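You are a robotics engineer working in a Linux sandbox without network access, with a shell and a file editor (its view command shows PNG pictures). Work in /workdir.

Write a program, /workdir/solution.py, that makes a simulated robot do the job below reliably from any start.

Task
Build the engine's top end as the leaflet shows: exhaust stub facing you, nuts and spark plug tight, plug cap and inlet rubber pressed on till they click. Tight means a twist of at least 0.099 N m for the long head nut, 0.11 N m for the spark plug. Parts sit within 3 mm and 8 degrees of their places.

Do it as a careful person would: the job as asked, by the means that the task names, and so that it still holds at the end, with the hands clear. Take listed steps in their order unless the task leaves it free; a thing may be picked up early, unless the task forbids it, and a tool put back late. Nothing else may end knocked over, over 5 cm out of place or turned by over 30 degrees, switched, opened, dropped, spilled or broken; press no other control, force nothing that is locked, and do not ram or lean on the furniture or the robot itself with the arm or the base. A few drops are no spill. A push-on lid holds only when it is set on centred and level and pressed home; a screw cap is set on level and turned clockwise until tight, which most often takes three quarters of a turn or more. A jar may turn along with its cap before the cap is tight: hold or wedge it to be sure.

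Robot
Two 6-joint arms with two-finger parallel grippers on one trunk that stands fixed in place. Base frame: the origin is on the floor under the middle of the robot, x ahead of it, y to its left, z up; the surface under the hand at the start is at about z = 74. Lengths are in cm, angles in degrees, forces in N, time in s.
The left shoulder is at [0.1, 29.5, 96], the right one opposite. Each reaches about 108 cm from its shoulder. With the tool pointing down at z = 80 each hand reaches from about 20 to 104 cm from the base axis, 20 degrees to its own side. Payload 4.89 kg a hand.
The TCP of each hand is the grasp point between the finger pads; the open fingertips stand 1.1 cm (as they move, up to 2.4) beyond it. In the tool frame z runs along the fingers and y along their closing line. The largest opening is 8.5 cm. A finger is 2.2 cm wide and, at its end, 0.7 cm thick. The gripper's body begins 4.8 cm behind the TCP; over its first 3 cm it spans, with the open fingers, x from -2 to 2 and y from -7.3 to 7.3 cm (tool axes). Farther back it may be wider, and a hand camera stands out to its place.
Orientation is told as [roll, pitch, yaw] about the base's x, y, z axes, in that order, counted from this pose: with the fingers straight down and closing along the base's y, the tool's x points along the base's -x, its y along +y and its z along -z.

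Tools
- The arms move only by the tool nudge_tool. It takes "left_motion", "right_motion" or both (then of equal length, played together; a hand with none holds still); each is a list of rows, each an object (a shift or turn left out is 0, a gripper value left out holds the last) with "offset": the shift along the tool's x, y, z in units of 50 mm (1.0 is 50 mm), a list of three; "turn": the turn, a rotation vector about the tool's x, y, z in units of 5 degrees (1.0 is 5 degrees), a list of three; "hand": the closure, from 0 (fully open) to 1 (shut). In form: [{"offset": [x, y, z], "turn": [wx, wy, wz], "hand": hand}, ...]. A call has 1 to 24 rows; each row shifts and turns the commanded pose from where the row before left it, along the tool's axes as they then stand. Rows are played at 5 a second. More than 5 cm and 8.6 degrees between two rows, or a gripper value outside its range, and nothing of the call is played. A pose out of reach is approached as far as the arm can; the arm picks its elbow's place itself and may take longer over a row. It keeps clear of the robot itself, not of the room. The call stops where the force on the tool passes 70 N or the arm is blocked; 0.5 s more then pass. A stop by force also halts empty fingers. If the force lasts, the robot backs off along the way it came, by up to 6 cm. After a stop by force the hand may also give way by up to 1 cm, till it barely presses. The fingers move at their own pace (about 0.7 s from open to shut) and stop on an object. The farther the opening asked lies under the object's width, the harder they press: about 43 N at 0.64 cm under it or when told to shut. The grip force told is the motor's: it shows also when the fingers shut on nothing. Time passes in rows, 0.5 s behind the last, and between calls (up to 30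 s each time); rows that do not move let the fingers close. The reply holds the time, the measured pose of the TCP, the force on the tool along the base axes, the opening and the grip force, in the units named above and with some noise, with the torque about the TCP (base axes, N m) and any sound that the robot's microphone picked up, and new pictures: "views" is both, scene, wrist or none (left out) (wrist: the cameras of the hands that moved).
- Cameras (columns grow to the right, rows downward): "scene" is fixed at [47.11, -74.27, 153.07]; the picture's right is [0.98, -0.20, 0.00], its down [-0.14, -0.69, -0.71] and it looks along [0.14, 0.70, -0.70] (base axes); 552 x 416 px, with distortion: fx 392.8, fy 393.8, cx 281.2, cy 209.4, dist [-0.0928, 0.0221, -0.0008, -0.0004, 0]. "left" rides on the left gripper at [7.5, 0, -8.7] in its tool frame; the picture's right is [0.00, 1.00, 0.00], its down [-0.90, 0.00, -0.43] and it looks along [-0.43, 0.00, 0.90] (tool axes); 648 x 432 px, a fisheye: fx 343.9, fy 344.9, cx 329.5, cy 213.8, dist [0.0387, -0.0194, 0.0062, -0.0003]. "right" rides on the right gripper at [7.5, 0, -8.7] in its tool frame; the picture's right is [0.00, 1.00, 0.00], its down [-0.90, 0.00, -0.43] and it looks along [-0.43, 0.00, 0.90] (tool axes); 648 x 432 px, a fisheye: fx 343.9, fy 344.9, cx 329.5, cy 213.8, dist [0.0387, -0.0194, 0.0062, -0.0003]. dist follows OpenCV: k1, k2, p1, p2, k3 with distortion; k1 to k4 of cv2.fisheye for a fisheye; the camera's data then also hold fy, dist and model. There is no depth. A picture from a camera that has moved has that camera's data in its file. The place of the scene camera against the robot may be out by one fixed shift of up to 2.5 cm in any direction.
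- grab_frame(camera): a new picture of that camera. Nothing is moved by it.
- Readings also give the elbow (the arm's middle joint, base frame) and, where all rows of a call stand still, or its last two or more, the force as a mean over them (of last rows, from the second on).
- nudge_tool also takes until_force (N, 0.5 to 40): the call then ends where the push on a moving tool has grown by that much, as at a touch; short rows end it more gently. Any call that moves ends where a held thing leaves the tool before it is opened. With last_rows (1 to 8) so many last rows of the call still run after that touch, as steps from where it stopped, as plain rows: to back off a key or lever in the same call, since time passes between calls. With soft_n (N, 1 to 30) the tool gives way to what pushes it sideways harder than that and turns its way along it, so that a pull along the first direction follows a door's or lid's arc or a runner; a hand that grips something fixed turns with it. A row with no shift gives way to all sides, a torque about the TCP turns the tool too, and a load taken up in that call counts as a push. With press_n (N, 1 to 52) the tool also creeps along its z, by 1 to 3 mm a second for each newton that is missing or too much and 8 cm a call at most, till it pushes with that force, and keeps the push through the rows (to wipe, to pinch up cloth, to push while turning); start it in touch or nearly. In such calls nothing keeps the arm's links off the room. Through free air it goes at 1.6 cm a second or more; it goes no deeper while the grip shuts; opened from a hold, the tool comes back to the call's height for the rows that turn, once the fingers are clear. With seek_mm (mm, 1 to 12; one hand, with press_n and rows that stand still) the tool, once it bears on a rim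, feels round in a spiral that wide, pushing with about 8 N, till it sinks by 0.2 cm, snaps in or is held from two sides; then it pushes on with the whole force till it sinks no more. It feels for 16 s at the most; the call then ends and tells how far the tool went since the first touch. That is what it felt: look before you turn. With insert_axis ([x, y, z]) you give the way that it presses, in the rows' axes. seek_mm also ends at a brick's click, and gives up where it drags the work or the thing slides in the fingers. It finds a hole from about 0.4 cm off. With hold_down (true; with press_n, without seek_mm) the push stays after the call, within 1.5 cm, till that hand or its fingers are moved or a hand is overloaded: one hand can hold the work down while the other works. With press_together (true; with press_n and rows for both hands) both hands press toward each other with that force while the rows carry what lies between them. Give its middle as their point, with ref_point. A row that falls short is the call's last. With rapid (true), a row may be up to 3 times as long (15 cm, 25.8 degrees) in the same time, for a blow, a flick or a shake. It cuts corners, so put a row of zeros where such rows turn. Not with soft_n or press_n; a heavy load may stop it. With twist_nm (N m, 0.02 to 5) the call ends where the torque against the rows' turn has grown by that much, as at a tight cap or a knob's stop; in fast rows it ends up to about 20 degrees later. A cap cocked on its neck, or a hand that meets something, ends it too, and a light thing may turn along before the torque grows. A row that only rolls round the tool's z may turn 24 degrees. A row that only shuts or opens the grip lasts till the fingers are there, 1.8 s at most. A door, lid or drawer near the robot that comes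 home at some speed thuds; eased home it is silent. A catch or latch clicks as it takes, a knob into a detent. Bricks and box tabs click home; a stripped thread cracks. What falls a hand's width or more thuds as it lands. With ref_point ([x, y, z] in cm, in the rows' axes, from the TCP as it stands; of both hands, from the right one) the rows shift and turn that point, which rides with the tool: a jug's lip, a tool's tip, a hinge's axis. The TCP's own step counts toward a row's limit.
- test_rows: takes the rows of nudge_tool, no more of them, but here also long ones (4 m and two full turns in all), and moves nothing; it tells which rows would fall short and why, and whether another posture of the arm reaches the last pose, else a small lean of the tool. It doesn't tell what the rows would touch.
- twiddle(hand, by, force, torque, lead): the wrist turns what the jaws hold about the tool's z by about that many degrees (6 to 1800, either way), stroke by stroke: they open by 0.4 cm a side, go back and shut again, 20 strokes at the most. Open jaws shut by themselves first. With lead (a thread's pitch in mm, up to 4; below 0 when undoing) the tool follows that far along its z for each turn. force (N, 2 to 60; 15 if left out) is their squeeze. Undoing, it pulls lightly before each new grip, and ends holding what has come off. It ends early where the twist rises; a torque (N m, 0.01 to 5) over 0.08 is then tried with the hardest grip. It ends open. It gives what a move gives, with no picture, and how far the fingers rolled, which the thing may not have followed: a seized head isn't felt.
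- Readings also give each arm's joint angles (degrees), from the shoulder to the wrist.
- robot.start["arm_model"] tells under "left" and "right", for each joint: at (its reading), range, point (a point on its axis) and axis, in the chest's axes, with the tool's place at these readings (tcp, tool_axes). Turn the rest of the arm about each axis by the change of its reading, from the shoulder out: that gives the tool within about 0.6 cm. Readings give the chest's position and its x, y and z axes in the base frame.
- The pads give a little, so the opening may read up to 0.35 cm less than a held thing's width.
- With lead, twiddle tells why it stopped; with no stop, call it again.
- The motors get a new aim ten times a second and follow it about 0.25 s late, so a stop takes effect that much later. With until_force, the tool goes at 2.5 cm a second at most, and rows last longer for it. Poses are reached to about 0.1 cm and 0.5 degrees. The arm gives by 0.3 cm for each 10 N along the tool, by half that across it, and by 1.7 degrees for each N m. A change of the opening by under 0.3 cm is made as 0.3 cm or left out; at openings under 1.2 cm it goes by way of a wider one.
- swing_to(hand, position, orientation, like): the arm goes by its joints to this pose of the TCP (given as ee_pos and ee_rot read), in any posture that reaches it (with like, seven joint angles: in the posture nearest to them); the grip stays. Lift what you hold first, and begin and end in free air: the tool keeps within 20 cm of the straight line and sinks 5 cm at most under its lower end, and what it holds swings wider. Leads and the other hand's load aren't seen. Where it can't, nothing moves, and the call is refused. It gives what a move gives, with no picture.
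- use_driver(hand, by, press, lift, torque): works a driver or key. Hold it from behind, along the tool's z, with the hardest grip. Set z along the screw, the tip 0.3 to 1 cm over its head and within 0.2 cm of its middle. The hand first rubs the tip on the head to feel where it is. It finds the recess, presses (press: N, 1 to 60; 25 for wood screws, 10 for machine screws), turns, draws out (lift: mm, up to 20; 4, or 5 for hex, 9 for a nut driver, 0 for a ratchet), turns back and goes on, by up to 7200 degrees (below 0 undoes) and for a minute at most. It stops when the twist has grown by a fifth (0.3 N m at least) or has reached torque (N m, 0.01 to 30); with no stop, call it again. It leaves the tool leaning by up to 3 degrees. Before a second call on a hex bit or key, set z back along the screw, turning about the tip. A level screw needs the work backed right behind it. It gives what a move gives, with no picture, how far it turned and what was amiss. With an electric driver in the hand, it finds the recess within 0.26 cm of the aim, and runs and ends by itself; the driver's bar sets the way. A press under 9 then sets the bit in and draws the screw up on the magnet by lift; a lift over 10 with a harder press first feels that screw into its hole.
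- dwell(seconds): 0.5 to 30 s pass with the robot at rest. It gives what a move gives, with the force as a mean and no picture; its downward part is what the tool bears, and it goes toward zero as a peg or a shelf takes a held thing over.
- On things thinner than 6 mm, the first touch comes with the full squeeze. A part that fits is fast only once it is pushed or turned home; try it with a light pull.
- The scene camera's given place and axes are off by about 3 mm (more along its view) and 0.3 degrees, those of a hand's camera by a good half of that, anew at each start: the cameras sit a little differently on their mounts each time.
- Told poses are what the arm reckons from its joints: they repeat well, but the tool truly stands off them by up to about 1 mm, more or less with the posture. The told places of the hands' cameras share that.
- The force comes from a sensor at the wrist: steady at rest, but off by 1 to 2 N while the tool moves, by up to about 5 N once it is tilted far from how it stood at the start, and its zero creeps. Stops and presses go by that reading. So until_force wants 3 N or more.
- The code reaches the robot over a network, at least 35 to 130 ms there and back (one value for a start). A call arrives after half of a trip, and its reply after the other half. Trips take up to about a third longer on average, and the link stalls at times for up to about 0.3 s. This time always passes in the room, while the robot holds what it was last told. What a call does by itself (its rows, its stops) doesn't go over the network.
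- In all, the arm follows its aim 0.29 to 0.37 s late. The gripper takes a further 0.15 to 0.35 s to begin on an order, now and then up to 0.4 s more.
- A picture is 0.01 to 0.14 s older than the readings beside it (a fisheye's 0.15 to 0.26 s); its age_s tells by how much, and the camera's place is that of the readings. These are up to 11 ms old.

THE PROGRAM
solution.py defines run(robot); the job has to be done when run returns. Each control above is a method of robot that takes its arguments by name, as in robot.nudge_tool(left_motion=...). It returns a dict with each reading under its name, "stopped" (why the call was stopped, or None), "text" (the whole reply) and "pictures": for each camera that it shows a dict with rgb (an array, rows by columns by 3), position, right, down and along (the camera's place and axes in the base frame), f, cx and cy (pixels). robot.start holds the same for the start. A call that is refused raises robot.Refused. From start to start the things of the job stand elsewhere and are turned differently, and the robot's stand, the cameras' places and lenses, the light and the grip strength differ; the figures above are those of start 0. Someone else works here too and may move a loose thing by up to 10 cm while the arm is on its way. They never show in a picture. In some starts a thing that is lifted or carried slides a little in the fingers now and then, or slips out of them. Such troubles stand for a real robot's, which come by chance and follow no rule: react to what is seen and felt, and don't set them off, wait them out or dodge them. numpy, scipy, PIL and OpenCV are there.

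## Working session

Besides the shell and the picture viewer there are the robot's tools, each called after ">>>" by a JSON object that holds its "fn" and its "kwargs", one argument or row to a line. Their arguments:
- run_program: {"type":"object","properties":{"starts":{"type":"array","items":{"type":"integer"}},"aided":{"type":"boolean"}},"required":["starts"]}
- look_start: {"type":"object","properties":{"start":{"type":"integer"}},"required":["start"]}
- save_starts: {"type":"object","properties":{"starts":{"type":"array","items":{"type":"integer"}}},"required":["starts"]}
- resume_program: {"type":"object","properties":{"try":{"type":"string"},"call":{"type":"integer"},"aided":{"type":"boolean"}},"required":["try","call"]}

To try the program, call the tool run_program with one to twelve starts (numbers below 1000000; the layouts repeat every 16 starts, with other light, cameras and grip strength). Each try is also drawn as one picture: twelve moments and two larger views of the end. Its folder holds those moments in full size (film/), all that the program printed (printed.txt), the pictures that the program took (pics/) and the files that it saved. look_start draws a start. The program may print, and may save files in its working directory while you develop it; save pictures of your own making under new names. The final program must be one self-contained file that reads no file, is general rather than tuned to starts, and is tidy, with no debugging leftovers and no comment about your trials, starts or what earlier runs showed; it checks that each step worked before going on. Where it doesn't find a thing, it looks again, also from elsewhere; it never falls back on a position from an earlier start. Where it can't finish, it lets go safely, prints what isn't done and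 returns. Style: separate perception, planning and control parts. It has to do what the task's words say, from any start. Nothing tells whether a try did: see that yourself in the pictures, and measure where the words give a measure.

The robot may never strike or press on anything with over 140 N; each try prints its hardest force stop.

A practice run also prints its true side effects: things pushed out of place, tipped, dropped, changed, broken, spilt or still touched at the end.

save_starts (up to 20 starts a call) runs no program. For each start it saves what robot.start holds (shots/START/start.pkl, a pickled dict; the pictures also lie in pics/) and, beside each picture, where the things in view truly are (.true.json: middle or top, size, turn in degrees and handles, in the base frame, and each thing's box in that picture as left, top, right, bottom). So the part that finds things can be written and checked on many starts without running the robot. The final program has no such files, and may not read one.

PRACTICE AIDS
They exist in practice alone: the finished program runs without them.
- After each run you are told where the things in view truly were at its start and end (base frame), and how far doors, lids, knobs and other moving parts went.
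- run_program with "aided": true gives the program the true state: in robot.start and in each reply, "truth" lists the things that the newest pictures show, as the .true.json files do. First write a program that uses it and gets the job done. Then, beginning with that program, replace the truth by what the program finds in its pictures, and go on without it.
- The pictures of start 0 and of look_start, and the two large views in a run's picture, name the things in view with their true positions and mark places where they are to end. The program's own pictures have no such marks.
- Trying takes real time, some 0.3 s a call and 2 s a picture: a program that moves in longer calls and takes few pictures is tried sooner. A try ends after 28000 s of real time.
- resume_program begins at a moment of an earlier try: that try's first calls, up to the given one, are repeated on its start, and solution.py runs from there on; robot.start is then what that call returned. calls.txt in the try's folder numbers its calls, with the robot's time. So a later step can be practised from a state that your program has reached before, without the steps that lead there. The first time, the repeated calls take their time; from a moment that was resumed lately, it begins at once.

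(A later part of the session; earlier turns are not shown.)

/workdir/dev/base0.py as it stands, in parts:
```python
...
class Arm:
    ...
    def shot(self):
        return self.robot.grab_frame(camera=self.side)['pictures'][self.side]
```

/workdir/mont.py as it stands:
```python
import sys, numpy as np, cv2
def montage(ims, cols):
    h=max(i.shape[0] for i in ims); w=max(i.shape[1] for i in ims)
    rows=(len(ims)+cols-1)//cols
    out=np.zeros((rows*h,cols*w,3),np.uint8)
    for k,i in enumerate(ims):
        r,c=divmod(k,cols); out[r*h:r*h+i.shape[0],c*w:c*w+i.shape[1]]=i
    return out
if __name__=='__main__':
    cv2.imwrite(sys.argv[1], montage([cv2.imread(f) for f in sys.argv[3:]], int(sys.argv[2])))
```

```bash
mkdir -p /workdir/src; cd /workdir; cat > src/a_geometry.py <<'E'
import itertools
import math
from dataclasses import dataclass, field

import cv2
import numpy as np
from scipy import ndimage
from scipy.spatial.transform import Rotation

# ======================================================================================
# Geometry: poses are 4 x 4 matrices, lengths are in cm, angles in degrees
# ======================================================================================

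X, Y, Z = np.eye(3)


def unit(v):
    v = np.asarray(v, float)
    return v / np.maximum(np.linalg.norm(v, axis=-1, keepdims=True), 1e-12)


def pose(position=(0, 0, 0), axes=None):
    t = np.eye(4)
    t[:3, 3] = position
    if axes is not None:
        t[:3, :3] = axes
    return t


def shift(x=0.0, y=0.0, z=0.0):
    return pose((x, y, z))


def turn(axis, degrees):
    return pose(axes=Rotation.from_rotvec(unit(axis) * math.radians(degrees)).as_matrix())


def inverse(t):
    return pose(-t[:3, :3].T @ t[:3, 3], t[:3, :3].T)


def apply(t, points):
    return np.asarray(points, float) @ t[:3, :3].T + t[:3, 3]


def moved(t, offset):
    return pose(t[:3, 3] + offset, t[:3, :3])


def rotation_between(a, b):
    """Rotation vector (base axes, radians) that takes the axes of pose a to those of pose b."""
    return Rotation.from_matrix(b[:3, :3] @ a[:3, :3].T).as_rotvec()


def angle_between(u, v):
    return math.degrees(math.acos(np.clip(unit(u) @ unit(v), -1, 1)))


def heading(direction):
    return math.degrees(math.atan2(direction[1], direction[0]))


def level(degrees):
    return np.array([math.cos(math.radians(degrees)), math.sin(math.radians(degrees)), 0.0])


def wrap(degrees, period=360.0):
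    return (degrees + period / 2) % period - period / 2


def flat_distance(a, b):
    return math.hypot(a[0] - b[0], a[1] - b[1])


def upright(position, yaw=0.0):
    return pose(position) @ turn(Z, yaw)


def circle(radius, x=0.0, y=0.0, corners=32, phase=0.0):
    a = np.radians(phase) + np.arange(corners) * 2 * np.pi / corners
    return np.c_[x + radius * np.cos(a), y + radius * np.sin(a)]


def hexagon(across_flats):
    return circle(across_flats / math.sqrt(3), corners=6, phase=30)


def rectangle(x0, x1, y0, y1):
    return np.array([[x0, y0], [x1, y0], [x1, y1], [x0, y1]], float)


def rounded_square(side, radius):
    a = np.radians([q * 90 + k * 18 for q in range(4) for k in range(6)])
    middles = np.repeat([[1, 1], [-1, 1], [-1, -1], [1, -1]], 6, axis=0) * (side / 2 - radius)
    return middles + radius * np.c_[np.cos(a), np.sin(a)]


class Prism:
    """A convex outline drawn up from z0 to z1, narrowed to `taper` at the top and set at `place`.

    tone is +1 for a thing brighter than its background, -1 for a darker one, 0 if it may be either.
    edges names those worth looking for: t(op), b(ottom), s(ides).
    """

    def __init__(self, outline, z0, z1, taper=1.0, place=np.eye(4), tone=0, edges='tbs'):
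        middle = outline.mean(0)
        low = np.c_[outline, np.full(len(outline), z0)]
        high = np.c_[middle + (outline - middle) * taper, np.full(len(outline), z1)]
        self.low, self.high = apply(place, low), apply(place, high)
        self.up = place[:3, 2]
        self.sides = unit(np.cross(np.roll(self.low, -1, 0) - self.low, self.high - self.low))
        self.normals = np.vstack([self.sides, self.up, -self.up])
        self.offsets = np.sum(self.normals * np.vstack([self.low, self.high[:1], self.low[:1]]), 1)
        self.tone, self.edges = tone, edges

    def segments(self):
        """Each edge as (start, end, normal of one face, normal of the other, tone, always shown)."""
        for i, side in enumerate(self.sides):
            j = (i + 1) % len(self.sides)
            if 't' in self.edges:
                yield self.high[i], self.high[j], self.up, side, self.tone, False
            if 'b' in self.edges:
                yield self.low[i], self.low[j], -self.up, side, self.tone, False
            if 's' in self.edges:
                yield self.low[i], self.high[i], self.sides[i - 1], side, self.tone, False

    def distance(self, points):
        """A lower bound of the distance from the solid, negative inside."""
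        return (points @ self.normals.T - self.offsets).max(-1)

    def hides(self, points, eye, grown=-0.02):
        start = points @ self.normals.T - self.offsets - grown
        rate = (eye - points) @ self.normals.T
        crossing = -start / np.where(np.abs(rate) < 1e-9, 1e-9, rate)
        enter = np.where(rate < 0, crossing, 0).max(1)
        leave = np.where(rate >= 0, crossing, 1).min(1)
        return np.maximum(enter, 0) < np.minimum(leave, 1)


class Mark:
    """An outline on a flat face that looks up (or down): a hole or a patch. tone is that of its inside."""

    def __init__(self, outline, z, tone=-1, facing=1):
        self.points = np.c_[outline, np.full(len(outline), z)]
        self.tone, self.facing = tone, facing

    def segments(self):
        for a, b in zip(self.points, np.roll(self.points, -1, 0)):
            yield a, b, Z * self.facing, unit(np.cross(b - a, Z)), self.tone, True


class Shape:
    """A rigid thing made of prisms and marks, with its edges sampled every `spacing`."""

    def __init__(self, pieces, spacing=0.25):
        self.solids = [p for p in pieces if isinstance(p, Prism)]
        rows = []
        for a, b, first, second, tone, mark in (s for p in pieces for s in p.segments()):
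            count = max(1, round(np.linalg.norm(b - a) / spacing))
            for k in range(count):
                rows.append(np.r_[a + (b - a) * (k + 0.5) / count, unit(b - a), first, second, tone, mark])
        rows = np.array(rows).reshape(-1, 14)
        self.points, self.tangents, self.first, self.second = (rows[:, i:i + 3] for i in (0, 3, 6, 9))
        self.tones, self.marks = rows[:, 12], rows[:, 13] > 0
        self.creases = np.sum(self.first * self.second, 1) < 0.6
        self.corners = np.vstack([np.r_[s.low, s.high] for s in self.solids] or [self.points])

    def hides(self, points, eye, grown=-0.02):
        hidden = np.zeros(len(points), bool)
        for solid in self.solids:
            hidden |= solid.hides(points, eye, grown)
        return hidden

    def distance(self, points):
        return np.min([s.distance(points) for s in self.solids], 0)

    def edges_seen_from(self, eye, creases=True):
        """Points, tangents, outward directions and tones of the edges that show from `eye`."""
        toward = eye - self.points
        first, second = np.sum(self.first * toward, 1) > 0, np.sum(self.second * toward, 1) > 0
        outline = (first != second) & ~self.marks
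        shown = outline | (self.marks & first) | (creases & self.creases & first & second & ~self.marks)
        shown[shown] = ~self.hides(self.points[shown], eye)
        outward = np.where(self.marks[:, None], self.second, self.first + self.second)
        return self.points[shown], self.tangents[shown], unit(outward[shown]), (self.tones * (outline | self.marks))[shown]
E
cat > src/c_fit.py <<'E'


# ======================================================================================
# Perception: pictures, and fitting a shape's edges to them
# ======================================================================================

def sample(image, uv):
    """Bilinear values of an image at the pixels uv (any leading dimensions)."""
    flat = np.nan_to_num(uv, nan=-9.0).reshape(-1, 2).astype(np.float32)
    width = 1000
    padded = np.resize(flat, (-(-len(flat) // width), width, 2))
    values = cv2.remap(image, padded, None, cv2.INTER_LINEAR, borderMode=cv2.BORDER_REPLICATE)
    return values.reshape((-1,) + image.shape[2:])[:len(flat)].reshape(uv.shape[:-1] + image.shape[2:])


class View:
    """A fisheye picture with the pose of its camera (x right, y down, z ahead) and of the hand that bears it."""

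    def __init__(self, picture, camera, tool, width):
        self.rgb = np.asarray(picture['rgb'], np.float32)
        self.focal = np.array([picture['f'], picture['fy']], float)
        self.centre = np.array([picture['cx'], picture['cy']], float)
        self.distortion = np.array(picture['dist'], float)[:4]
        self.camera, self.tool, self.width = camera, tool, width
        self.eye = camera[:3, 3]
        self.size = np.array(self.rgb.shape[1::-1])
        self.smooth = cv2.GaussianBlur(self.rgb, (0, 0), 0.7)
        self.cache = {}

    def project(self, points):
        local = (points - self.eye) @ self.camera[:3, :3]
        radius = np.maximum(np.hypot(local[..., 0], local[..., 1]), 1e-9)
        theta = np.minimum(np.arctan2(radius, local[..., 2]), 1.5)
        k, t = self.distortion, theta * theta
        bent = theta * (1 + t * (k[0] + t * (k[1] + t * (k[2] + t * k[3]))))
        return local[..., :2] * (bent / radius)[..., None] * self.focal + self.centre

    def rays(self, uv):
        xy = (np.asarray(uv, float) - self.centre) / self.focal
        bent = np.maximum(np.linalg.norm(xy, axis=-1, keepdims=True), 1e-9)
        theta, k = bent, self.distortion
        for _ in range(5):
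            t = theta * theta
            theta = bent / (1 + t * (k[0] + t * (k[1] + t * (k[2] + t * k[3]))))
        return np.concatenate([xy / bent * np.sin(theta), np.cos(theta)], -1) @ self.camera[:3, :3].T

    def on_level(self, uv, z):
        rays = self.rays(uv)
        return self.eye + rays * (z - self.eye[2]) / np.minimum(rays[..., 2:], -1e-3)

    def inside(self, uv, margin=4):
        return np.all((uv >= margin) & (uv <= self.size - 1 - margin), -1)

    def behind_hand(self, points, grown=0.1):
        to_tool = inverse(self.tool)
        return hand_shape(self.width).hides(apply(to_tool, points), apply(to_tool, self.eye), grown)


@dataclass
class Fit:
    pose: np.ndarray
    support: float
    count: int
    spread: np.ndarray = None


class EdgeFitter:
    """Finds the pose of a shape from its edges in some views.

    `tint` weighs red, green and blue into the channel in which the shape's tones hold.
    `others` are (shape, pose) pairs that may hide it. With `riding`, poses count from each view's tool.
    """

    def __init__(self, shape, views, tint=(0.33, 0.34, 0.33), others=(), creases=True, riding=False, hand=True):
        self.shape, self.views, self.others = shape, views, others
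        self.tint, self.creases, self.riding, self.hand = np.array(tint, np.float32), creases, riding, hand

    def edges(self, view, place):
        """The visible edge points (in the shape's frame), their normals in the picture and their tones."""
        place = view.tool @ place if self.riding else place
        points, tangents, outward, tones = self.shape.edges_seen_from(apply(inverse(place), view.eye), self.creases)
        world = apply(place, points)
        uv = view.project(world)
        along = view.project(apply(place, points + 0.02 * tangents)) - uv
        out = view.project(apply(place, points + 0.02 * outward)) - uv
        normals = unit(along[:, ::-1] * [1, -1])
        normals *= np.where(np.sum(normals * out, 1) < 0, -1, 1)[:, None]
        scale = 0.02 * view.focal[0] / np.linalg.norm(world - view.eye, axis=1)
        keep = view.inside(uv) & (np.linalg.norm(along, axis=1) > 0.2 * scale)
        if self.hand:
            keep &= ~view.behind_hand(world)
        for shape, where in self.others:
            back = inverse(where)
            keep[keep] = ~shape.hides(apply(back, world[keep]), apply(back, view.eye))
        return points[keep], normals[keep], tones[keep]

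    def strength(self, change, tones):
        """How much a colour change per pixel (outward) looks like an edge of these tones."""
        signed = np.maximum(-tones * (change @ self.tint), 0)
        return np.where(tones == 0, np.sqrt(np.mean(change ** 2, -1)), signed)

    def search(self, starts, offsets, blur=1.5, keep=1):
        """The best-looking poses among `starts` each moved by each of `offsets`, as (score, pose)."""
        found = []
        for place in starts:
            total, count = np.zeros(len(offsets)), 0
            for view in self.views:
                points, normals, tones = self.edges(view, place)
                if not len(points):
                    continue
                thin = max(1, len(points) // 150)
                points, normals, tones = points[::thin], normals[::thin], tones[::thin]
                if blur not in view.cache:
                    view.cache[blur] = cv2.GaussianBlur(view.rgb, (0, 0), blur)
                trial = apply(place, points) + offsets[:, None]
                uv = view.project(apply(view.tool, trial) if self.riding else trial)
                change = sample(view.cache[blur], uv + blur * normals) - sample(view.cache[blur], uv - blur * normals)
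                strength = self.strength(change, tones)
                total += np.sum(strength / (strength + 25), 1)
                count += len(points)
            best = int(np.argmax(total))
            found.append((total[best] / (count + 10), moved(place, offsets[best])))
        return sorted(found, key=lambda f: -f[0])[:keep]

    def match(self, view, uv, normals, tones, reach):
        """Distance to the likeliest edge along each normal, and that edge's strength."""
        steps = np.arange(-reach - 1.5, reach + 1.6, 0.5)
        line = uv[:, None] + steps[:, None] * normals[:, None]
        beside = normals[:, None, ::-1] * [1, -1]
        profile = sum(sample(view.smooth, line + k * beside) for k in (-1, 0, 1)) / 3
        strength = self.strength(profile[:, 2:] - profile[:, :-2], tones[:, None])
        steps = steps[2:-2]
        before, middle, after = strength[:, :-2], strength[:, 1:-1], strength[:, 2:]
        merit = np.where((middle >= before) & (middle > after), middle / (middle + 12), 0) * np.exp(-0.7 * (steps / reach) ** 2)
        best = np.argmax(merit, 1)
        pick = np.arange(len(uv)), best
        bend = np.minimum(before[pick] - 2 * middle[pick] + after[pick], -1e-6)
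        distance = steps[best] + 0.25 * np.clip((before[pick] - after[pick]) / bend, -1, 1)
        return distance, np.where(merit[pick] > 0, middle[pick], 0)

    def refine(self, place, freedom, reaches=(5, 4, 3, 2, 2, 1.5), about=None):
        """Least squares on edge distances. freedom: how far the pose may be off, in x, y, z and about them."""
        freedom = np.maximum(np.asarray(freedom, float), 1e-4) * np.r_[1, 1, 1, np.radians([1, 1, 1])]
        prior, total = np.diag(freedom ** -2.0), np.zeros(6)
        support, count, information = 0.0, 0, prior
        for reach in reaches:
            pivot = place[:3, 3] if about is None else about
            slopes, distances, strengths = [np.zeros((0, 6))], [np.zeros(0)], [np.zeros(0)]
            for view in self.views:
                points, normals, tones = self.edges(view, place)
                if not len(points):
                    continue
                frame = view.tool if self.riding else np.eye(4)
                points = apply(place, points)
                uv = view.project(apply(frame, points))
                distance, strength = self.match(view, uv, normals, tones, reach)
                slope = np.stack([np.sum((view.project(apply(frame, points + 1e-3 * e)) - uv) * normals, 1) * 1e3
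                                  for e in (X, Y, Z)], 1)
                slopes.append(np.c_[slope, np.cross(points - pivot, slope)])
                distances.append(distance)
                strengths.append(strength)
            slope, distance, strength = np.vstack(slopes), np.concatenate(distances), np.concatenate(strengths)
            step = np.zeros(6)
            for _ in range(4):
                weight = strength ** 2 / (strength ** 2 + 36) / (1 + ((distance - slope @ step) / (0.3 * reach)) ** 2) ** 2
                information = prior + (slope.T * weight) @ slope
                step = np.linalg.solve(information, (slope.T * weight) @ distance - prior @ total)
            total += step
            spin = pose(axes=Rotation.from_rotvec(step[3:]).as_matrix())
            place = pose(pivot + step[:3]) @ spin @ pose(-pivot) @ place
            count = len(distance)
            support = float(np.sum((np.abs(distance - slope @ step) < 1.0) & (strength > 3)) / max(count, 1))
        return Fit(place, support, count, np.sqrt(np.diag(np.linalg.inv(information))))
E
cat > src/b_shapes.py <<'E'


CAMERA_MOUNT = pose((7.5, 0, -8.7)) @ turn(Y, -25.5) @ turn(Z, 90)


def fingertip(width):
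    """How far the fingertips stand beyond the TCP at this opening."""
    return float(np.interp(width, [0, 1.7, 2.5, 3.4, 4.25, 5.4, 6.44, 7.5, 8.53], [2.42, 2.44, 2.41, 2.35, 2.26, 2.08, 1.85, 1.53, 1.1]))


def pads_shape(width):
    tip = fingertip(width)
    return Shape([Prism(rectangle(-1.1, 1.1, *sorted((s * width / 2, s * (width / 2 + 0.75)))), tip - 3.75, tip, tone=-1)
                  for s in (-1, 1)], 0.1)


def hand_shape(width):
    return pads_shape(width)
E
cat > dev/lib.py <<'E'
import glob, pickle, sys
sys.path.insert(0,'/workdir')
for _f in sorted(glob.glob('/workdir/src/*.py')):
    exec(compile(open(_f).read(), _f, 'exec'))
from mont import montage
np.set_printoptions(precision=3,suppress=True,linewidth=170)
def told_axes(p): 
    u,_,vt=np.linalg.svd(np.array([p['right'],p['down'],p['along']]).T); return u@vt
def mkview(p, tcp, w, mount=None):
    R=told_axes(p)@CAMERA_MOUNT[:3,:3].T
    tool=pose(tcp,R)
    return View(p, tool@(CAMERA_MOUNT if mount is None else mount), tool, w)
def startview(s,c,mount=None):
    d=pickle.load(open(f'/workdir/shots/{s}/start.pkl','rb'))
    return mkview(d['pictures'][c], d[c+'_ee_pos'], d[c+'_width'], mount)
def overlay(view, pts_list, zoom=4, pad=15, gamma=1.0, centre=None, half=None, flip=True):
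    """pts_list: list of world point arrays"""
    uvs=[view.project(p) for p in pts_list]
    allp=np.vstack(uvs) if uvs else None
    if centre is None:
        lo=np.maximum(allp.min(0)-pad,0).astype(int); hi=np.minimum(allp.max(0)+pad,view.size).astype(int)
    else:
        c=view.project(np.array(centre,float)) if len(centre)==3 else np.array(centre)
        lo=np.maximum(c-half,0).astype(int); hi=np.minimum(c+half,view.size).astype(int)
    if (hi-lo).min()<2: return np.zeros((10,10,3),np.uint8)
    im=((view.rgb[lo[1]:hi[1],lo[0]:hi[0],::-1]/255)**gamma*255).astype(np.uint8)
    im=cv2.resize(im,None,fx=zoom,fy=zoom,interpolation=cv2.INTER_CUBIC)
    for uv,col in zip(uvs,itertools.cycle([(0,0,255),(0,255,0),(255,0,255),(255,255,0),(0,255,255)])):
        for q in uv:
            q=((q-lo+0.5)*zoom-0.5)
            if np.abs(q).max()<5000: cv2.circle(im,(int(round(q[0]*4)),int(round(q[1]*4))),4,col,-1,cv2.LINE_AA,2)
    return np.ascontiguousarray(im[::-1,::-1]) if flip else im
def drawfit(f, place, zoom=4, **kw):
    out=[]
    for v in f.views:
        p=f.edges(v,place)[0]
        if len(p): out.append(overlay(v,[apply(v.tool@place if f.riding else place,p)],zoom,**kw))
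    return out
def save(ims,cols=2,name='a'):
    cv2.imwrite(f'/workdir/v/{name}.png',montage(ims,cols))
E
python3 - <<'E'
exec(open('dev/lib.py').read())
print(CAMERA_MOUNT)
ims=[]
res=[]
for s in range(16):
  for c in ('left','right'):
    v=startview(s,c)
    f=EdgeFitter(pads_shape(8.53),[v],riding=True,hand=False)
    g=np.array([[x,y,0] for x in np.arange(-.4,.41,.05) for y in np.arange(-.4,.41,.05)])
    p=f.search([np.eye(4)],g,1.0)[0][1]
    r=f.refine(p,[.2,.2,.2,.2,.2,.2],reaches=(3,2,2,1.5),about=CAMERA_MOUNT[:3,3])
    res.append(r.pose[:3,3])
    if s<2: ims+=drawfit(f,r.pose,4,gamma=0.6)
    print(s,c,r.pose[:3,3],round(r.support,2),r.count)
print(np.mean(res,0),np.std(res,0))
save(ims,1)
E
```

```text
[[ 0.    -0.903 -0.431  7.5  ]
 [ 1.     0.     0.     0.   ]
 [ 0.    -0.431  0.903 -8.7  ]
 [ 0.     0.     0.     1.   ]]
0 left [ 0.212 -0.07  -0.112] 0.39 408
0 right [-0.068 -0.193  0.01 ] 0.39 408
1 left [ 0.278 -0.096 -0.023] 0.38 408
1 right [ 0.349 -0.023  0.058] 0.25 408
2 left [0.305 0.074 0.005] 0.41 408
2 right [ 0.268 -0.155 -0.086] 0.24 408
3 left [ 0.174  0.178 -0.035] 0.29 408
3 right [ 0.437  0.023 -0.11 ] 0.35 408
4 left [0.414 0.099 0.066] 0.21 408
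4 right [ 0.357  0.027 -0.093] 0.38 408
5 left [ 0.393 -0.088  0.024] 0.36 408
5 right [ 0.376 -0.068  0.026] 0.34 408
6 left [ 0.252 -0.067  0.092] 0.26 408
6 right [ 0.297 -0.089  0.107] 0.32 408
7 left [ 0.101 -0.042  0.026] 0.32 408
7 right [ 0.083 -0.098  0.089] 0.37 408
8 left [ 0.28  -0.103  0.006] 0.28 408
8 right [ 0.281  0.238 -0.083] 0.38 408
9 left [ 0.143 -0.031  0.037] 0.38 408
9 right [ 0.226 -0.201  0.077] 0.35 408
10 left [ 0.224 -0.157  0.007] 0.32 408
10 right [ 0.334  0.19  -0.076] 0.38 408
11 left [ 0.152 -0.008 -0.035] 0.21 408
11 right [-0.344 -0.138 -0.008] 0.34 408
12 left [ 0.355 -0.082 -0.062] 0.38 408
12 right [ 0.426 -0.037 -0.045] 0.39 408
13 left [ 0.02   0.168 -0.031] 0.2 408
13 right [-0.066  0.065  0.029] 0.43 408
14 left [0.301 0.183 0.019] 0.35 408
14 right [ 0.098 -0.016 -0.05 ] 0.34 408
15 left [ 0.241  0.044 -0.058] 0.4 408
15 right [ 0.148 -0.057  0.062] 0.32 408
[ 0.22  -0.017 -0.005] [0.165 0.114 0.061]
```

View /workdir/v/a.png

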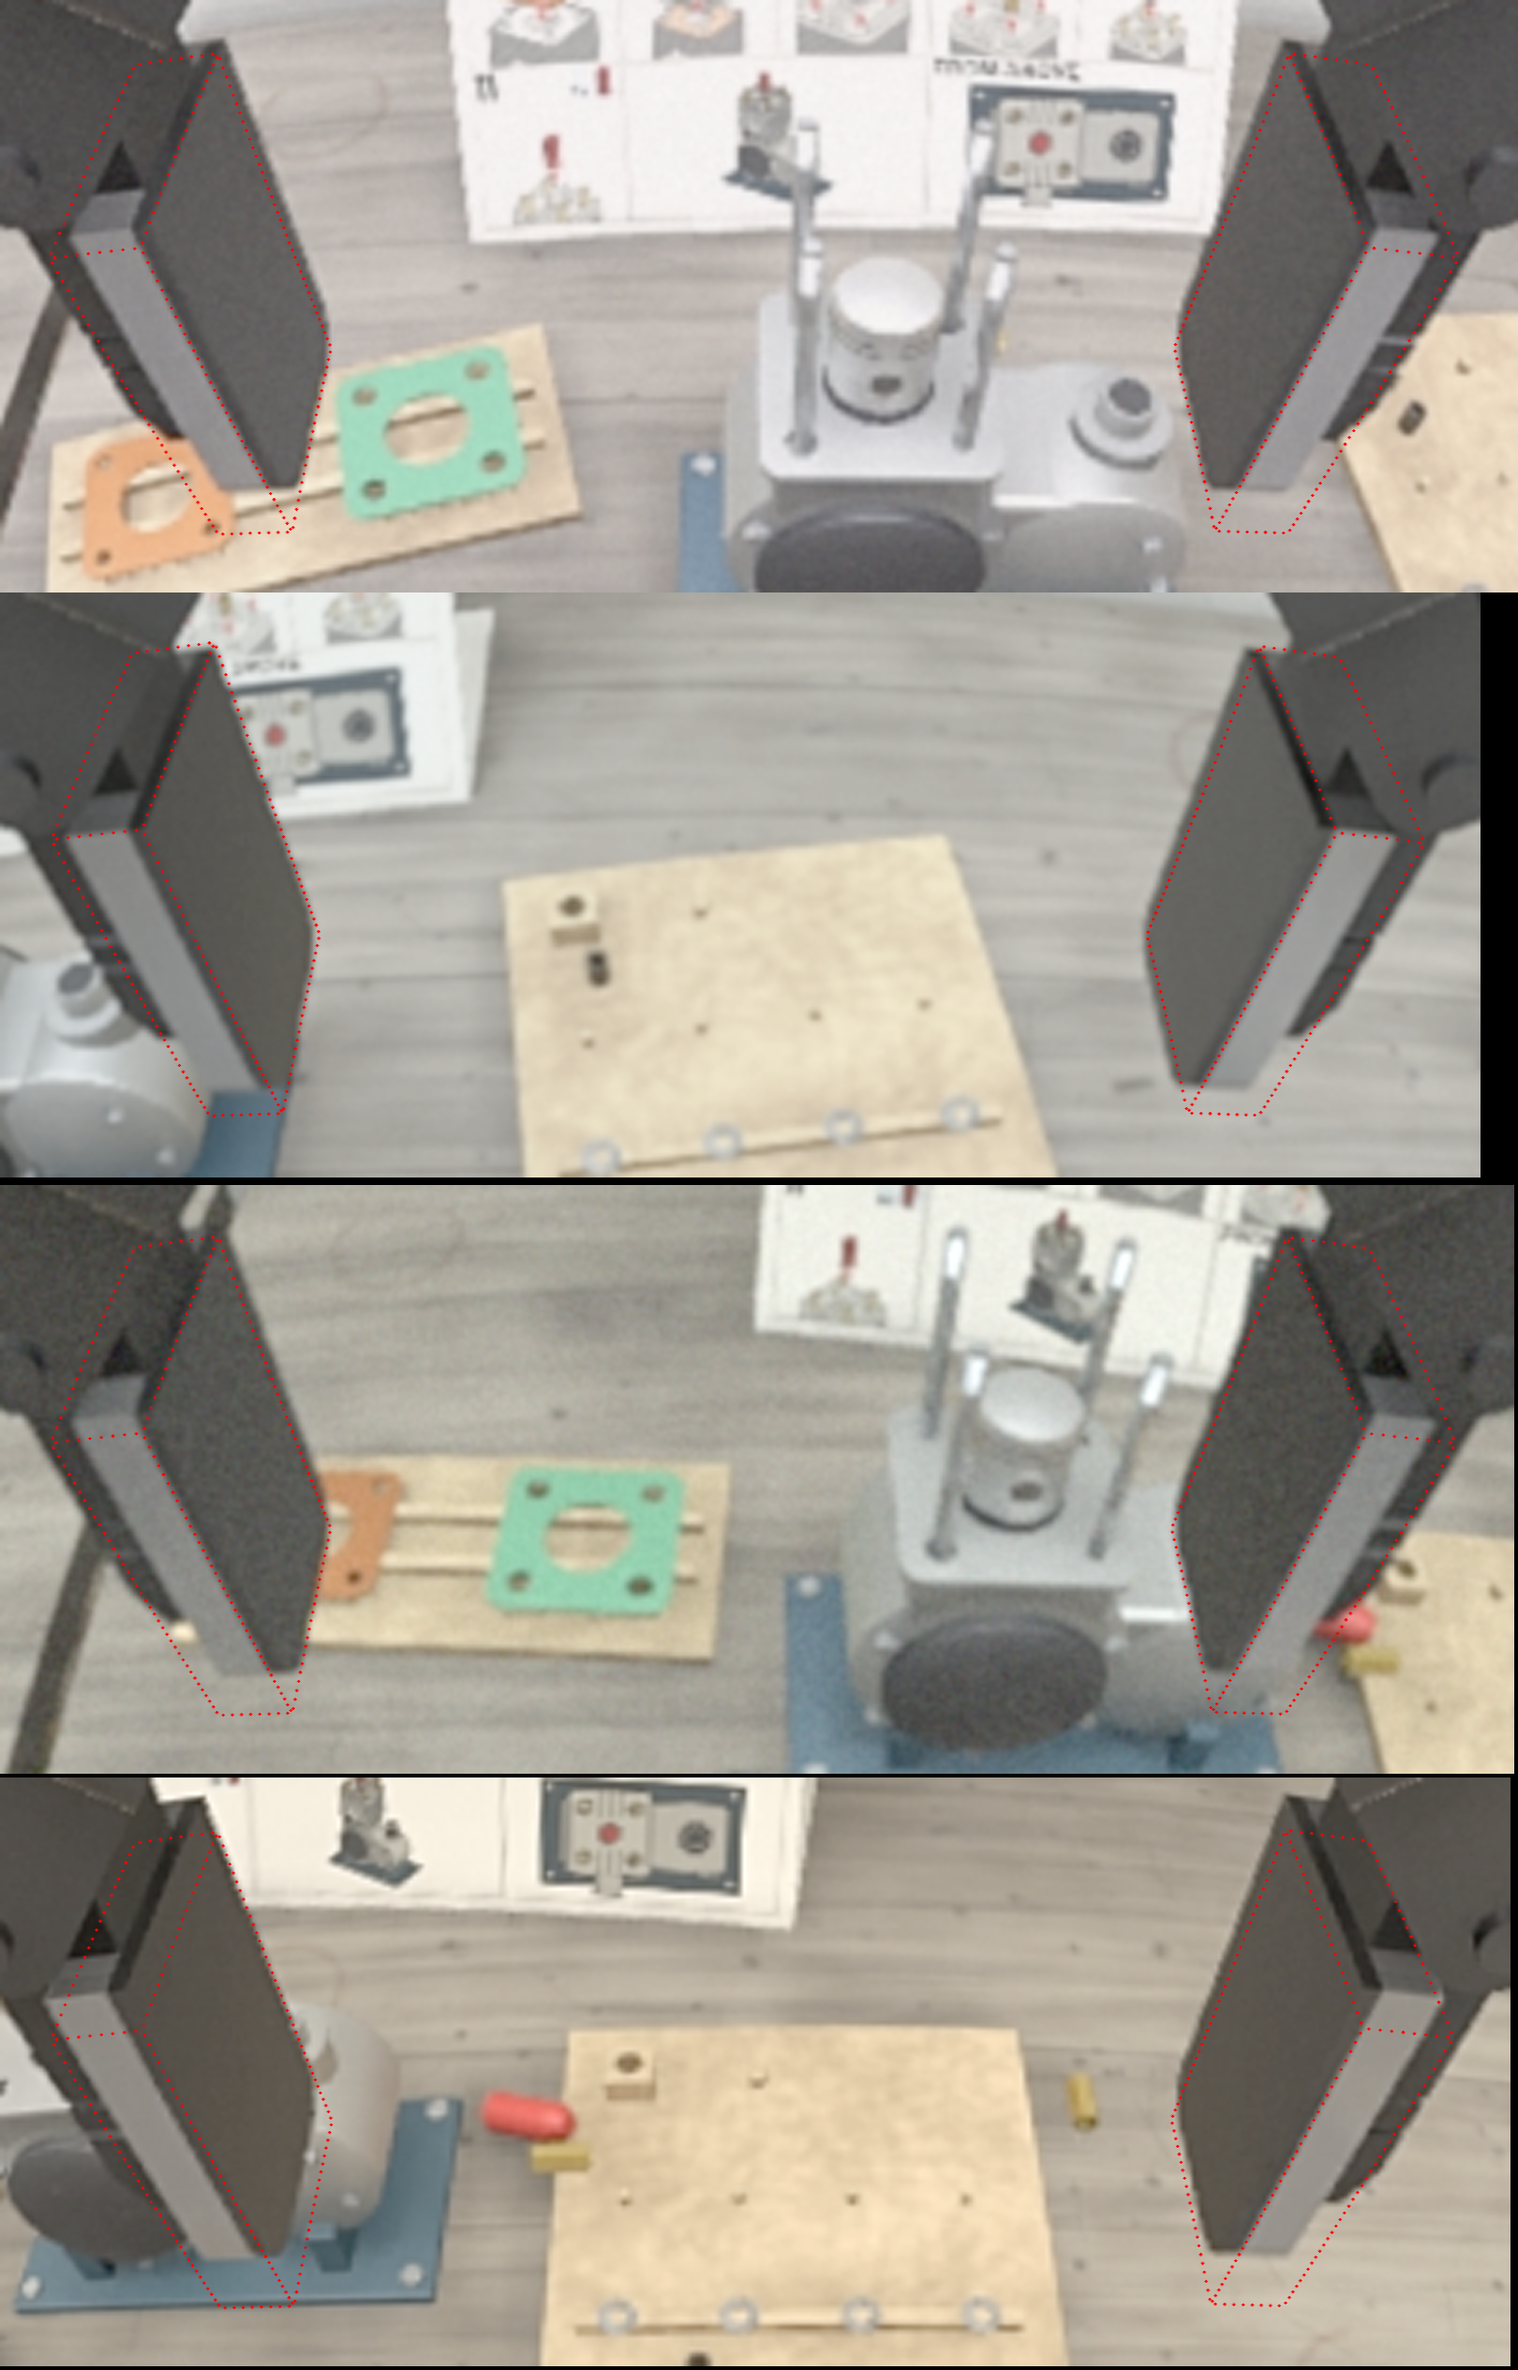

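>>> {"fn": "save_starts", "kwargs": {
  "starts": [16,17,18,19,20,21,22,23,24,25,26,27,28,29,30,31,32,33,34,35]
}}

```text
shots/16: start.pkl, pics/000_scene.true.json, pics/000_right.true.json, pics/000_left.true.json
shots/17: start.pkl, pics/000_scene.true.json, pics/000_right.true.json, pics/000_left.true.json
shots/18: start.pkl, pics/000_scene.true.json, pics/000_right.true.json, pics/000_left.true.json
shots/19: start.pkl, pics/000_scene.true.json, pics/000_right.true.json, pics/000_left.true.json
shots/20: start.pkl, pics/000_scene.true.json, pics/000_right.true.json, pics/000_left.true.json
shots/21: start.pkl, pics/000_scene.true.json, pics/000_right.true.json, pics/000_left.true.json
shots/22: start.pkl, pics/000_scene.true.json, pics/000_right.true.json, pics/000_left.true.json
shots/23: start.pkl, pics/000_scene.true.json, pics/000_right.true.json, pics/000_left.true.json
shots/24: start.pkl, pics/000_scene.true.json, pics/000_right.true.json, pics/000_left.true.json
shots/25: start.pkl, pics/000_scene.true.json, pics/000_right.true.json, pics/000_left.true.json
shots/26: start.pkl, pics/000_scene.true.json, pics/000_right.true.json, pics/000_left.true.json
shots/27: start.pkl, pics/000_scene.true.json, pics/000_right.true.json, pics/000_left.true.json
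shots/28: start.pkl, pics/000_scene.true.json, pics/000_right.true.json, pics/000_left.true.json
shots/29: start.pkl, pics/000_scene.true.json, pics/000_right.true.json, pics/000_left.true.json
shots/30: start.pkl, pics/000_scene.true.json, pics/000_right.true.json, pics/000_left.true.json
shots/31: start.pkl, pics/000_scene.true.json, pics/000_right.true.json, pics/000_left.true.json
shots/32: start.pkl, pics/000_scene.true.json, pics/000_right.true.json, pics/000_left.true.json
shots/33: start.pkl, pics/000_scene.true.json, pics/000_right.true.json, pics/000_left.true.json
shots/34: start.pkl, pics/000_scene.true.json, pics/000_right.true.json, pics/000_left.true.json
shots/35: start.pkl, pics/000_scene.true.json, pics/000_right.true.json, pics/000_left.true.json
```

>>> {"fn": "save_starts", "kwargs": {
  "starts": [36,37,38,39,40,41,42,43,44,45,46,47,48,49,50,51,52,53,54,55]
}}

```text
shots/36: start.pkl, pics/000_scene.true.json, pics/000_right.true.json, pics/000_left.true.json
shots/37: start.pkl, pics/000_scene.true.json, pics/000_right.true.json, pics/000_left.true.json
shots/38: start.pkl, pics/000_scene.true.json, pics/000_right.true.json, pics/000_left.true.json
shots/39: start.pkl, pics/000_scene.true.json, pics/000_right.true.json, pics/000_left.true.json
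shots/40: start.pkl, pics/000_scene.true.json, pics/000_right.true.json, pics/000_left.true.json
shots/41: start.pkl, pics/000_scene.true.json, pics/000_right.true.json, pics/000_left.true.json
shots/42: start.pkl, pics/000_scene.true.json, pics/000_right.true.json, pics/000_left.true.json
shots/43: start.pkl, pics/000_scene.true.json, pics/000_right.true.json, pics/000_left.true.json
shots/44: start.pkl, pics/000_scene.true.json, pics/000_right.true.json, pics/000_left.true.json
shots/45: start.pkl, pics/000_scene.true.json, pics/000_right.true.json, pics/000_left.true.json
shots/46: start.pkl, pics/000_scene.true.json, pics/000_right.true.json, pics/000_left.true.json
shots/47: start.pkl, pics/000_scene.true.json, pics/000_right.true.json, pics/000_left.true.json
shots/48: start.pkl, pics/000_scene.true.json, pics/000_right.true.json, pics/000_left.true.json
shots/49: start.pkl, pics/000_scene.true.json, pics/000_right.true.json, pics/000_left.true.json
shots/50: start.pkl, pics/000_scene.true.json, pics/000_right.true.json, pics/000_left.true.json
shots/51: start.pkl, pics/000_scene.true.json, pics/000_right.true.json, pics/000_left.true.json
shots/52: start.pkl, pics/000_scene.true.json, pics/000_right.true.json, pics/000_left.true.json
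shots/53: start.pkl, pics/000_scene.true.json, pics/000_right.true.json, pics/000_left.true.json
shots/54: start.pkl, pics/000_scene.true.json, pics/000_right.true.json, pics/000_left.true.json
shots/55: start.pkl, pics/000_scene.true.json, pics/000_right.true.json, pics/000_left.true.json
```

```bash
cd /workdir; cat > dev/ba.py <<'E'
exec(open('dev/lib.py').read())
from scipy.optimize import least_squares
def mount_of(x): return CAMERA_MOUNT@np.eye(4) if x is None else pose(CAMERA_MOUNT[:3,3]+x[:3],Rotation.from_rotvec(np.radians(x[3:])).as_matrix()@CAMERA_MOUNT[:3,:3])
def ba(P,pairs):
    V={n:mkview(P[n],P[n]['tcp'],P[n]['w']) for pr in pairs for n in pr}
    M=[]
    for a,b in pairs:
        # orthophotos on the table plane, track corners
        c=(V[a].tool[:3,3]+V[b].tool[:3,3])/2
        g=np.arange(-18,18,0.05); G=np.stack(np.meshgrid(g+c[0],g+c[1]),-1); G=np.dstack([G,np.full(G.shape[:2],74.5)])
        O=[];K=[]
        for n in (a,b):
            uv=V[n].project(G); im=sample(V[n].rgb.mean(2),uv)
            ok=V[n].inside(uv,8)&(uv[...,1]<255)
            im=im-cv2.GaussianBlur(im,(0,0),12); O.append(np.clip(im*4+128,0,255).astype(np.uint8));K.append(ok)
        ok=cv2.erode((K[0]&K[1]).astype(np.uint8),np.ones((25,25)))
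        p=cv2.goodFeaturesToTrack(cv2.GaussianBlur(O[0],(0,0),1.5),300,0.003,12,mask=ok,blockSize=9)
        if p is None: continue
        q,st,_=cv2.calcOpticalFlowPyrLK(O[0],O[1],p,None,winSize=(25,25),maxLevel=2)
        p2,st2,_=cv2.calcOpticalFlowPyrLK(O[1],O[0],q,None,winSize=(25,25),maxLevel=2)
        k=(st[:,0]>0)&(np.linalg.norm(p2-p,axis=2)[:,0]<0.3)
        w=lambda p: np.c_[p[k,0]*0.05-18+c[:2],np.full(k.sum(),74.5)]
        M.append((a,b,V[a].project(w(p)),V[b].project(w(q))))
    def res(x):
        for v in V.values(): v.camera=v.tool@mount_of(x); v.eye=v.camera[:3,3]
        out=[]
        for a,b,ua,ub in M:
            # epipolar + plane (74 or 74.9)
            best=None
            for z in (74+x[6],74.9+x[6]):
                d=(V[a].on_level(ua,z)-V[b].on_level(ub,z))[:,:2]
                best=d if best is None else np.where((np.linalg.norm(d,axis=1)<np.linalg.norm(best,axis=1))[:,None],d,best)
            out.append(best.ravel())
        return np.concatenate(out)
    x=np.zeros(7)
    mo=mount_of
    globals()['mount_of']=lambda x: mo(x[:6])
    for fs in (0.1,0.03): 
        r=least_squares(lambda x:np.r_[res(x),x[:6]*0.02],x,loss='cauchy',f_scale=fs); x=r.x
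    globals()['mount_of']=mo
    e=res(x); print('n',len(e)//2,'inl',np.mean(np.abs(e)<0.04),'x',x)
    return x
if __name__=='__main__':
    P=pickle.load(open('runs/004_start0/pics.pkl','rb'))
    ba(P,[('head0','head1'),('head1','head2'),('head0','head2'),('head1','head3'),('cop0','cop1'),('grn0','grn1'),('grn0','grn2'),('cop0','grn2')])
    ba(P,[('cap0','cap1'),('cap0','cap2'),('cap0','cap3'),('cap1','cap2'),('cap1','cap3'),('cap2','cap3'),('wash0','wash1'),('wash0','wash2'),('dow0','dow1'),('dow0','dow2'),('nut0','nut1'),('nut0','nut2'),('nut1','nut2'),('rub0','rub1')])
    ba(P,[('cap0','cap1'),('cap0','cap2'),('cap0','cap3'),('cap1','cap2'),('cap1','cap3'),('cap2','cap3')])
    ba(P,[('wash0','wash1'),('wash0','wash2'),('dow0','dow1'),('dow0','dow2')])
    ims=[]
    for side in ('left','right'):
        m=np.median([p['rgb'] for n,p in P.items() if p['side']==side and p['w']>8.4],0)
        m=((m/255)**0.5*255).astype(np.uint8)[...,::-1]
        ims+=[cv2.resize(m[255:395,130:230],None,fx=7,fy=7,interpolation=cv2.INTER_CUBIC)]
    save(ims,2)
E
python3 dev/ba.py
```

```text
Traceback (most recent call last):
  File "/workdir/dev/ba.py", line 45, in <module>
    ba(P,[('head0','head1'),('head1','head2'),('head0','head2'),('head1','head3'),('cop0','cop1'),('grn0','grn1'),('grn0','grn2'),('cop0','grn2')])
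    ~~^^^^^^^^^^^^^^^^^^^^^^^^^^^^^^^^^^^^^^^^^^^^^^^^^^^^^^^^^^^^^^^^^^^^^^^^^^^^^^^^^^^^^^^^^^^^^^^^^^^^^^^^^^^^^^^^^^^^^^^^^^^^^^^^^^^^^^^^^^^^^
  File "/workdir/dev/ba.py", line 41, in ba
    e=res(x); print('n',len(e)//2,'inl',np.mean(np.abs(e)<0.04),'x',x)
  File "/workdir/dev/ba.py", line 25, in res
    for v in V.values(): v.camera=v.tool@mount_of(x); v.eye=v.camera[:3,3]
                                         ~~~~~~~~^^^
  File "/workdir/dev/ba.py", line 3, in mount_of
    def mount_of(x): return CAMERA_MOUNT@np.eye(4) if x is None else pose(CAMERA_MOUNT[:3,3]+x[:3],Rotation.from_rotvec(np.radians(x[3:])).as_matrix()@CAMERA_MOUNT[:3,:3])
                                                                                                   ~~~~~~~~~~~~~~~~~~~~^^^^^^^^^^^^^^^^^^^
  File "scipy/spatial/transform/_rotation.pyx", line 1280, in scipy.spatial.transform._rotation.Rotation.from_rotvec
ValueError: Expected `rot_vec` to have shape (3,) or (N, 3), got (4,)
```

View /workdir/v/a.png

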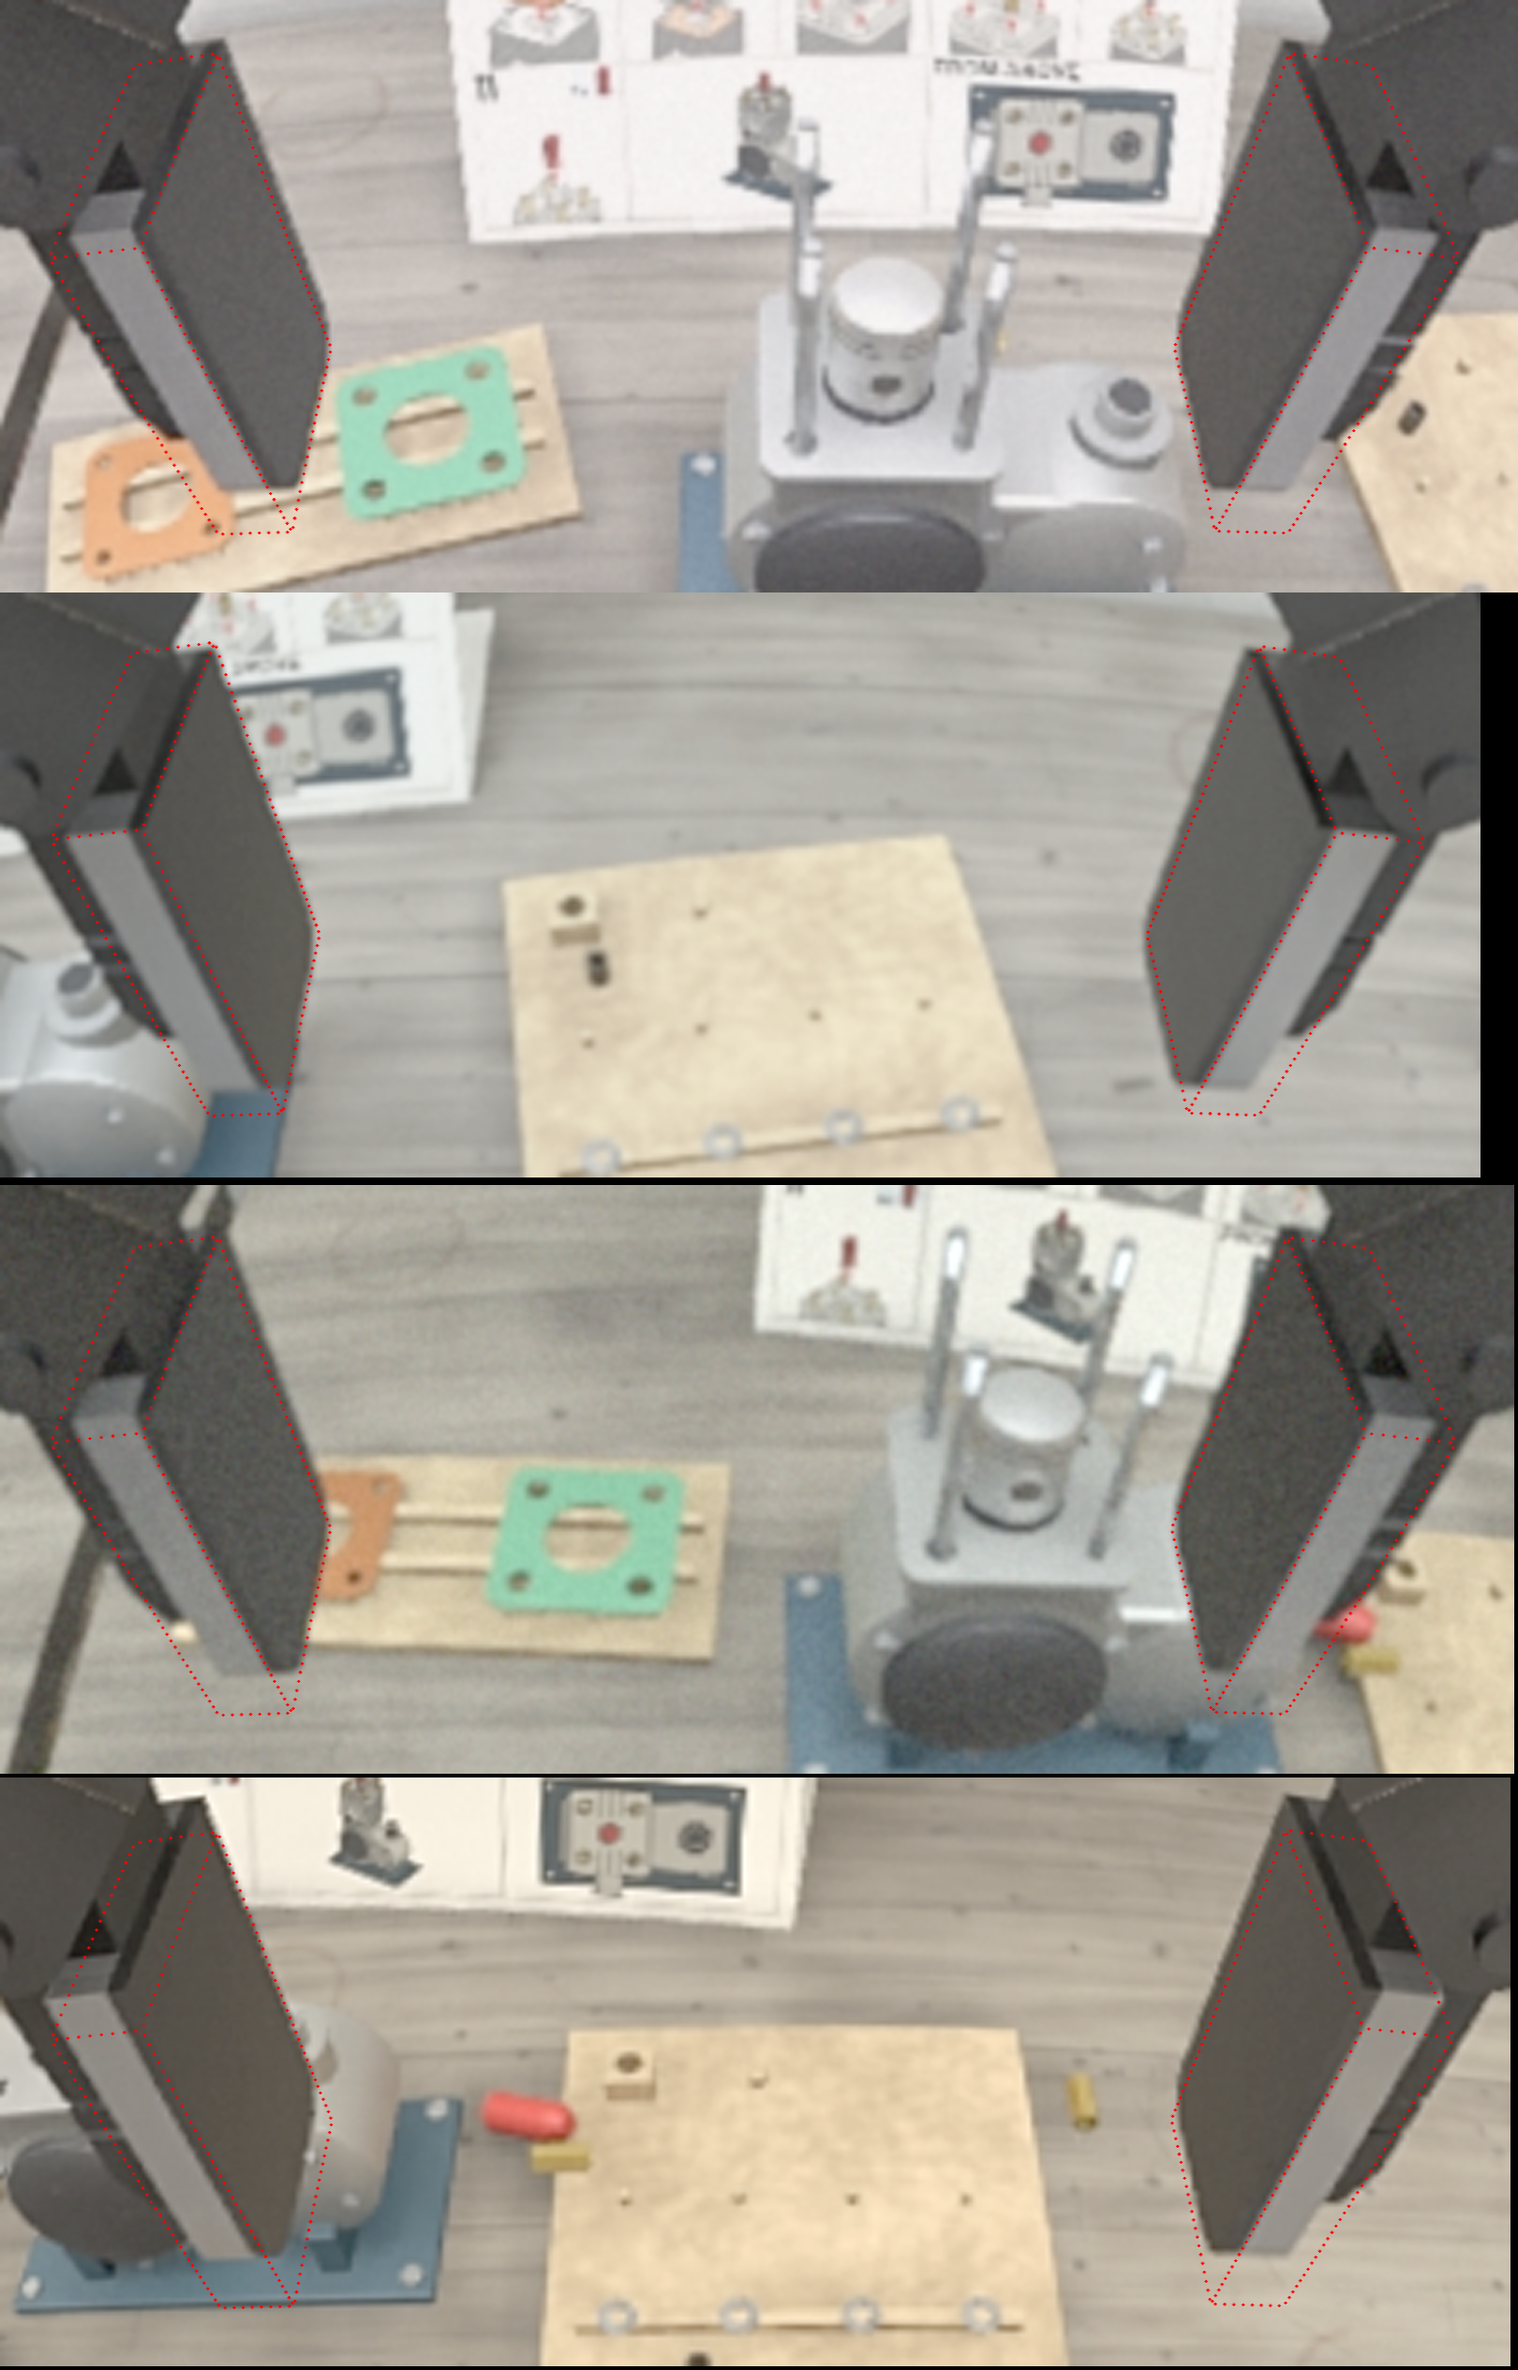

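```bash
cd /workdir; sed -i 's/np.radians(x\[3:\])/np.radians(x[3:6])/' dev/ba.py; python3 dev/ba.py
```

```text
n 280 inl 0.5303571428571429 x [-0.01   0.059  0.17  -0.095  0.106 -0.074 -0.002]
n 981 inl 0.7854230377166157 x [ 0.199  0.128  0.018 -0.112 -0.258 -0.014  0.069]
n 342 inl 0.8026315789473685 x [ 0.289 -0.124  1.455 -0.108 -0.286 -1.911 -1.539]
n 523 inl 0.8202676864244742 x [ 0.228  0.088  0.043 -0.281 -0.388 -0.037  0.057]
```

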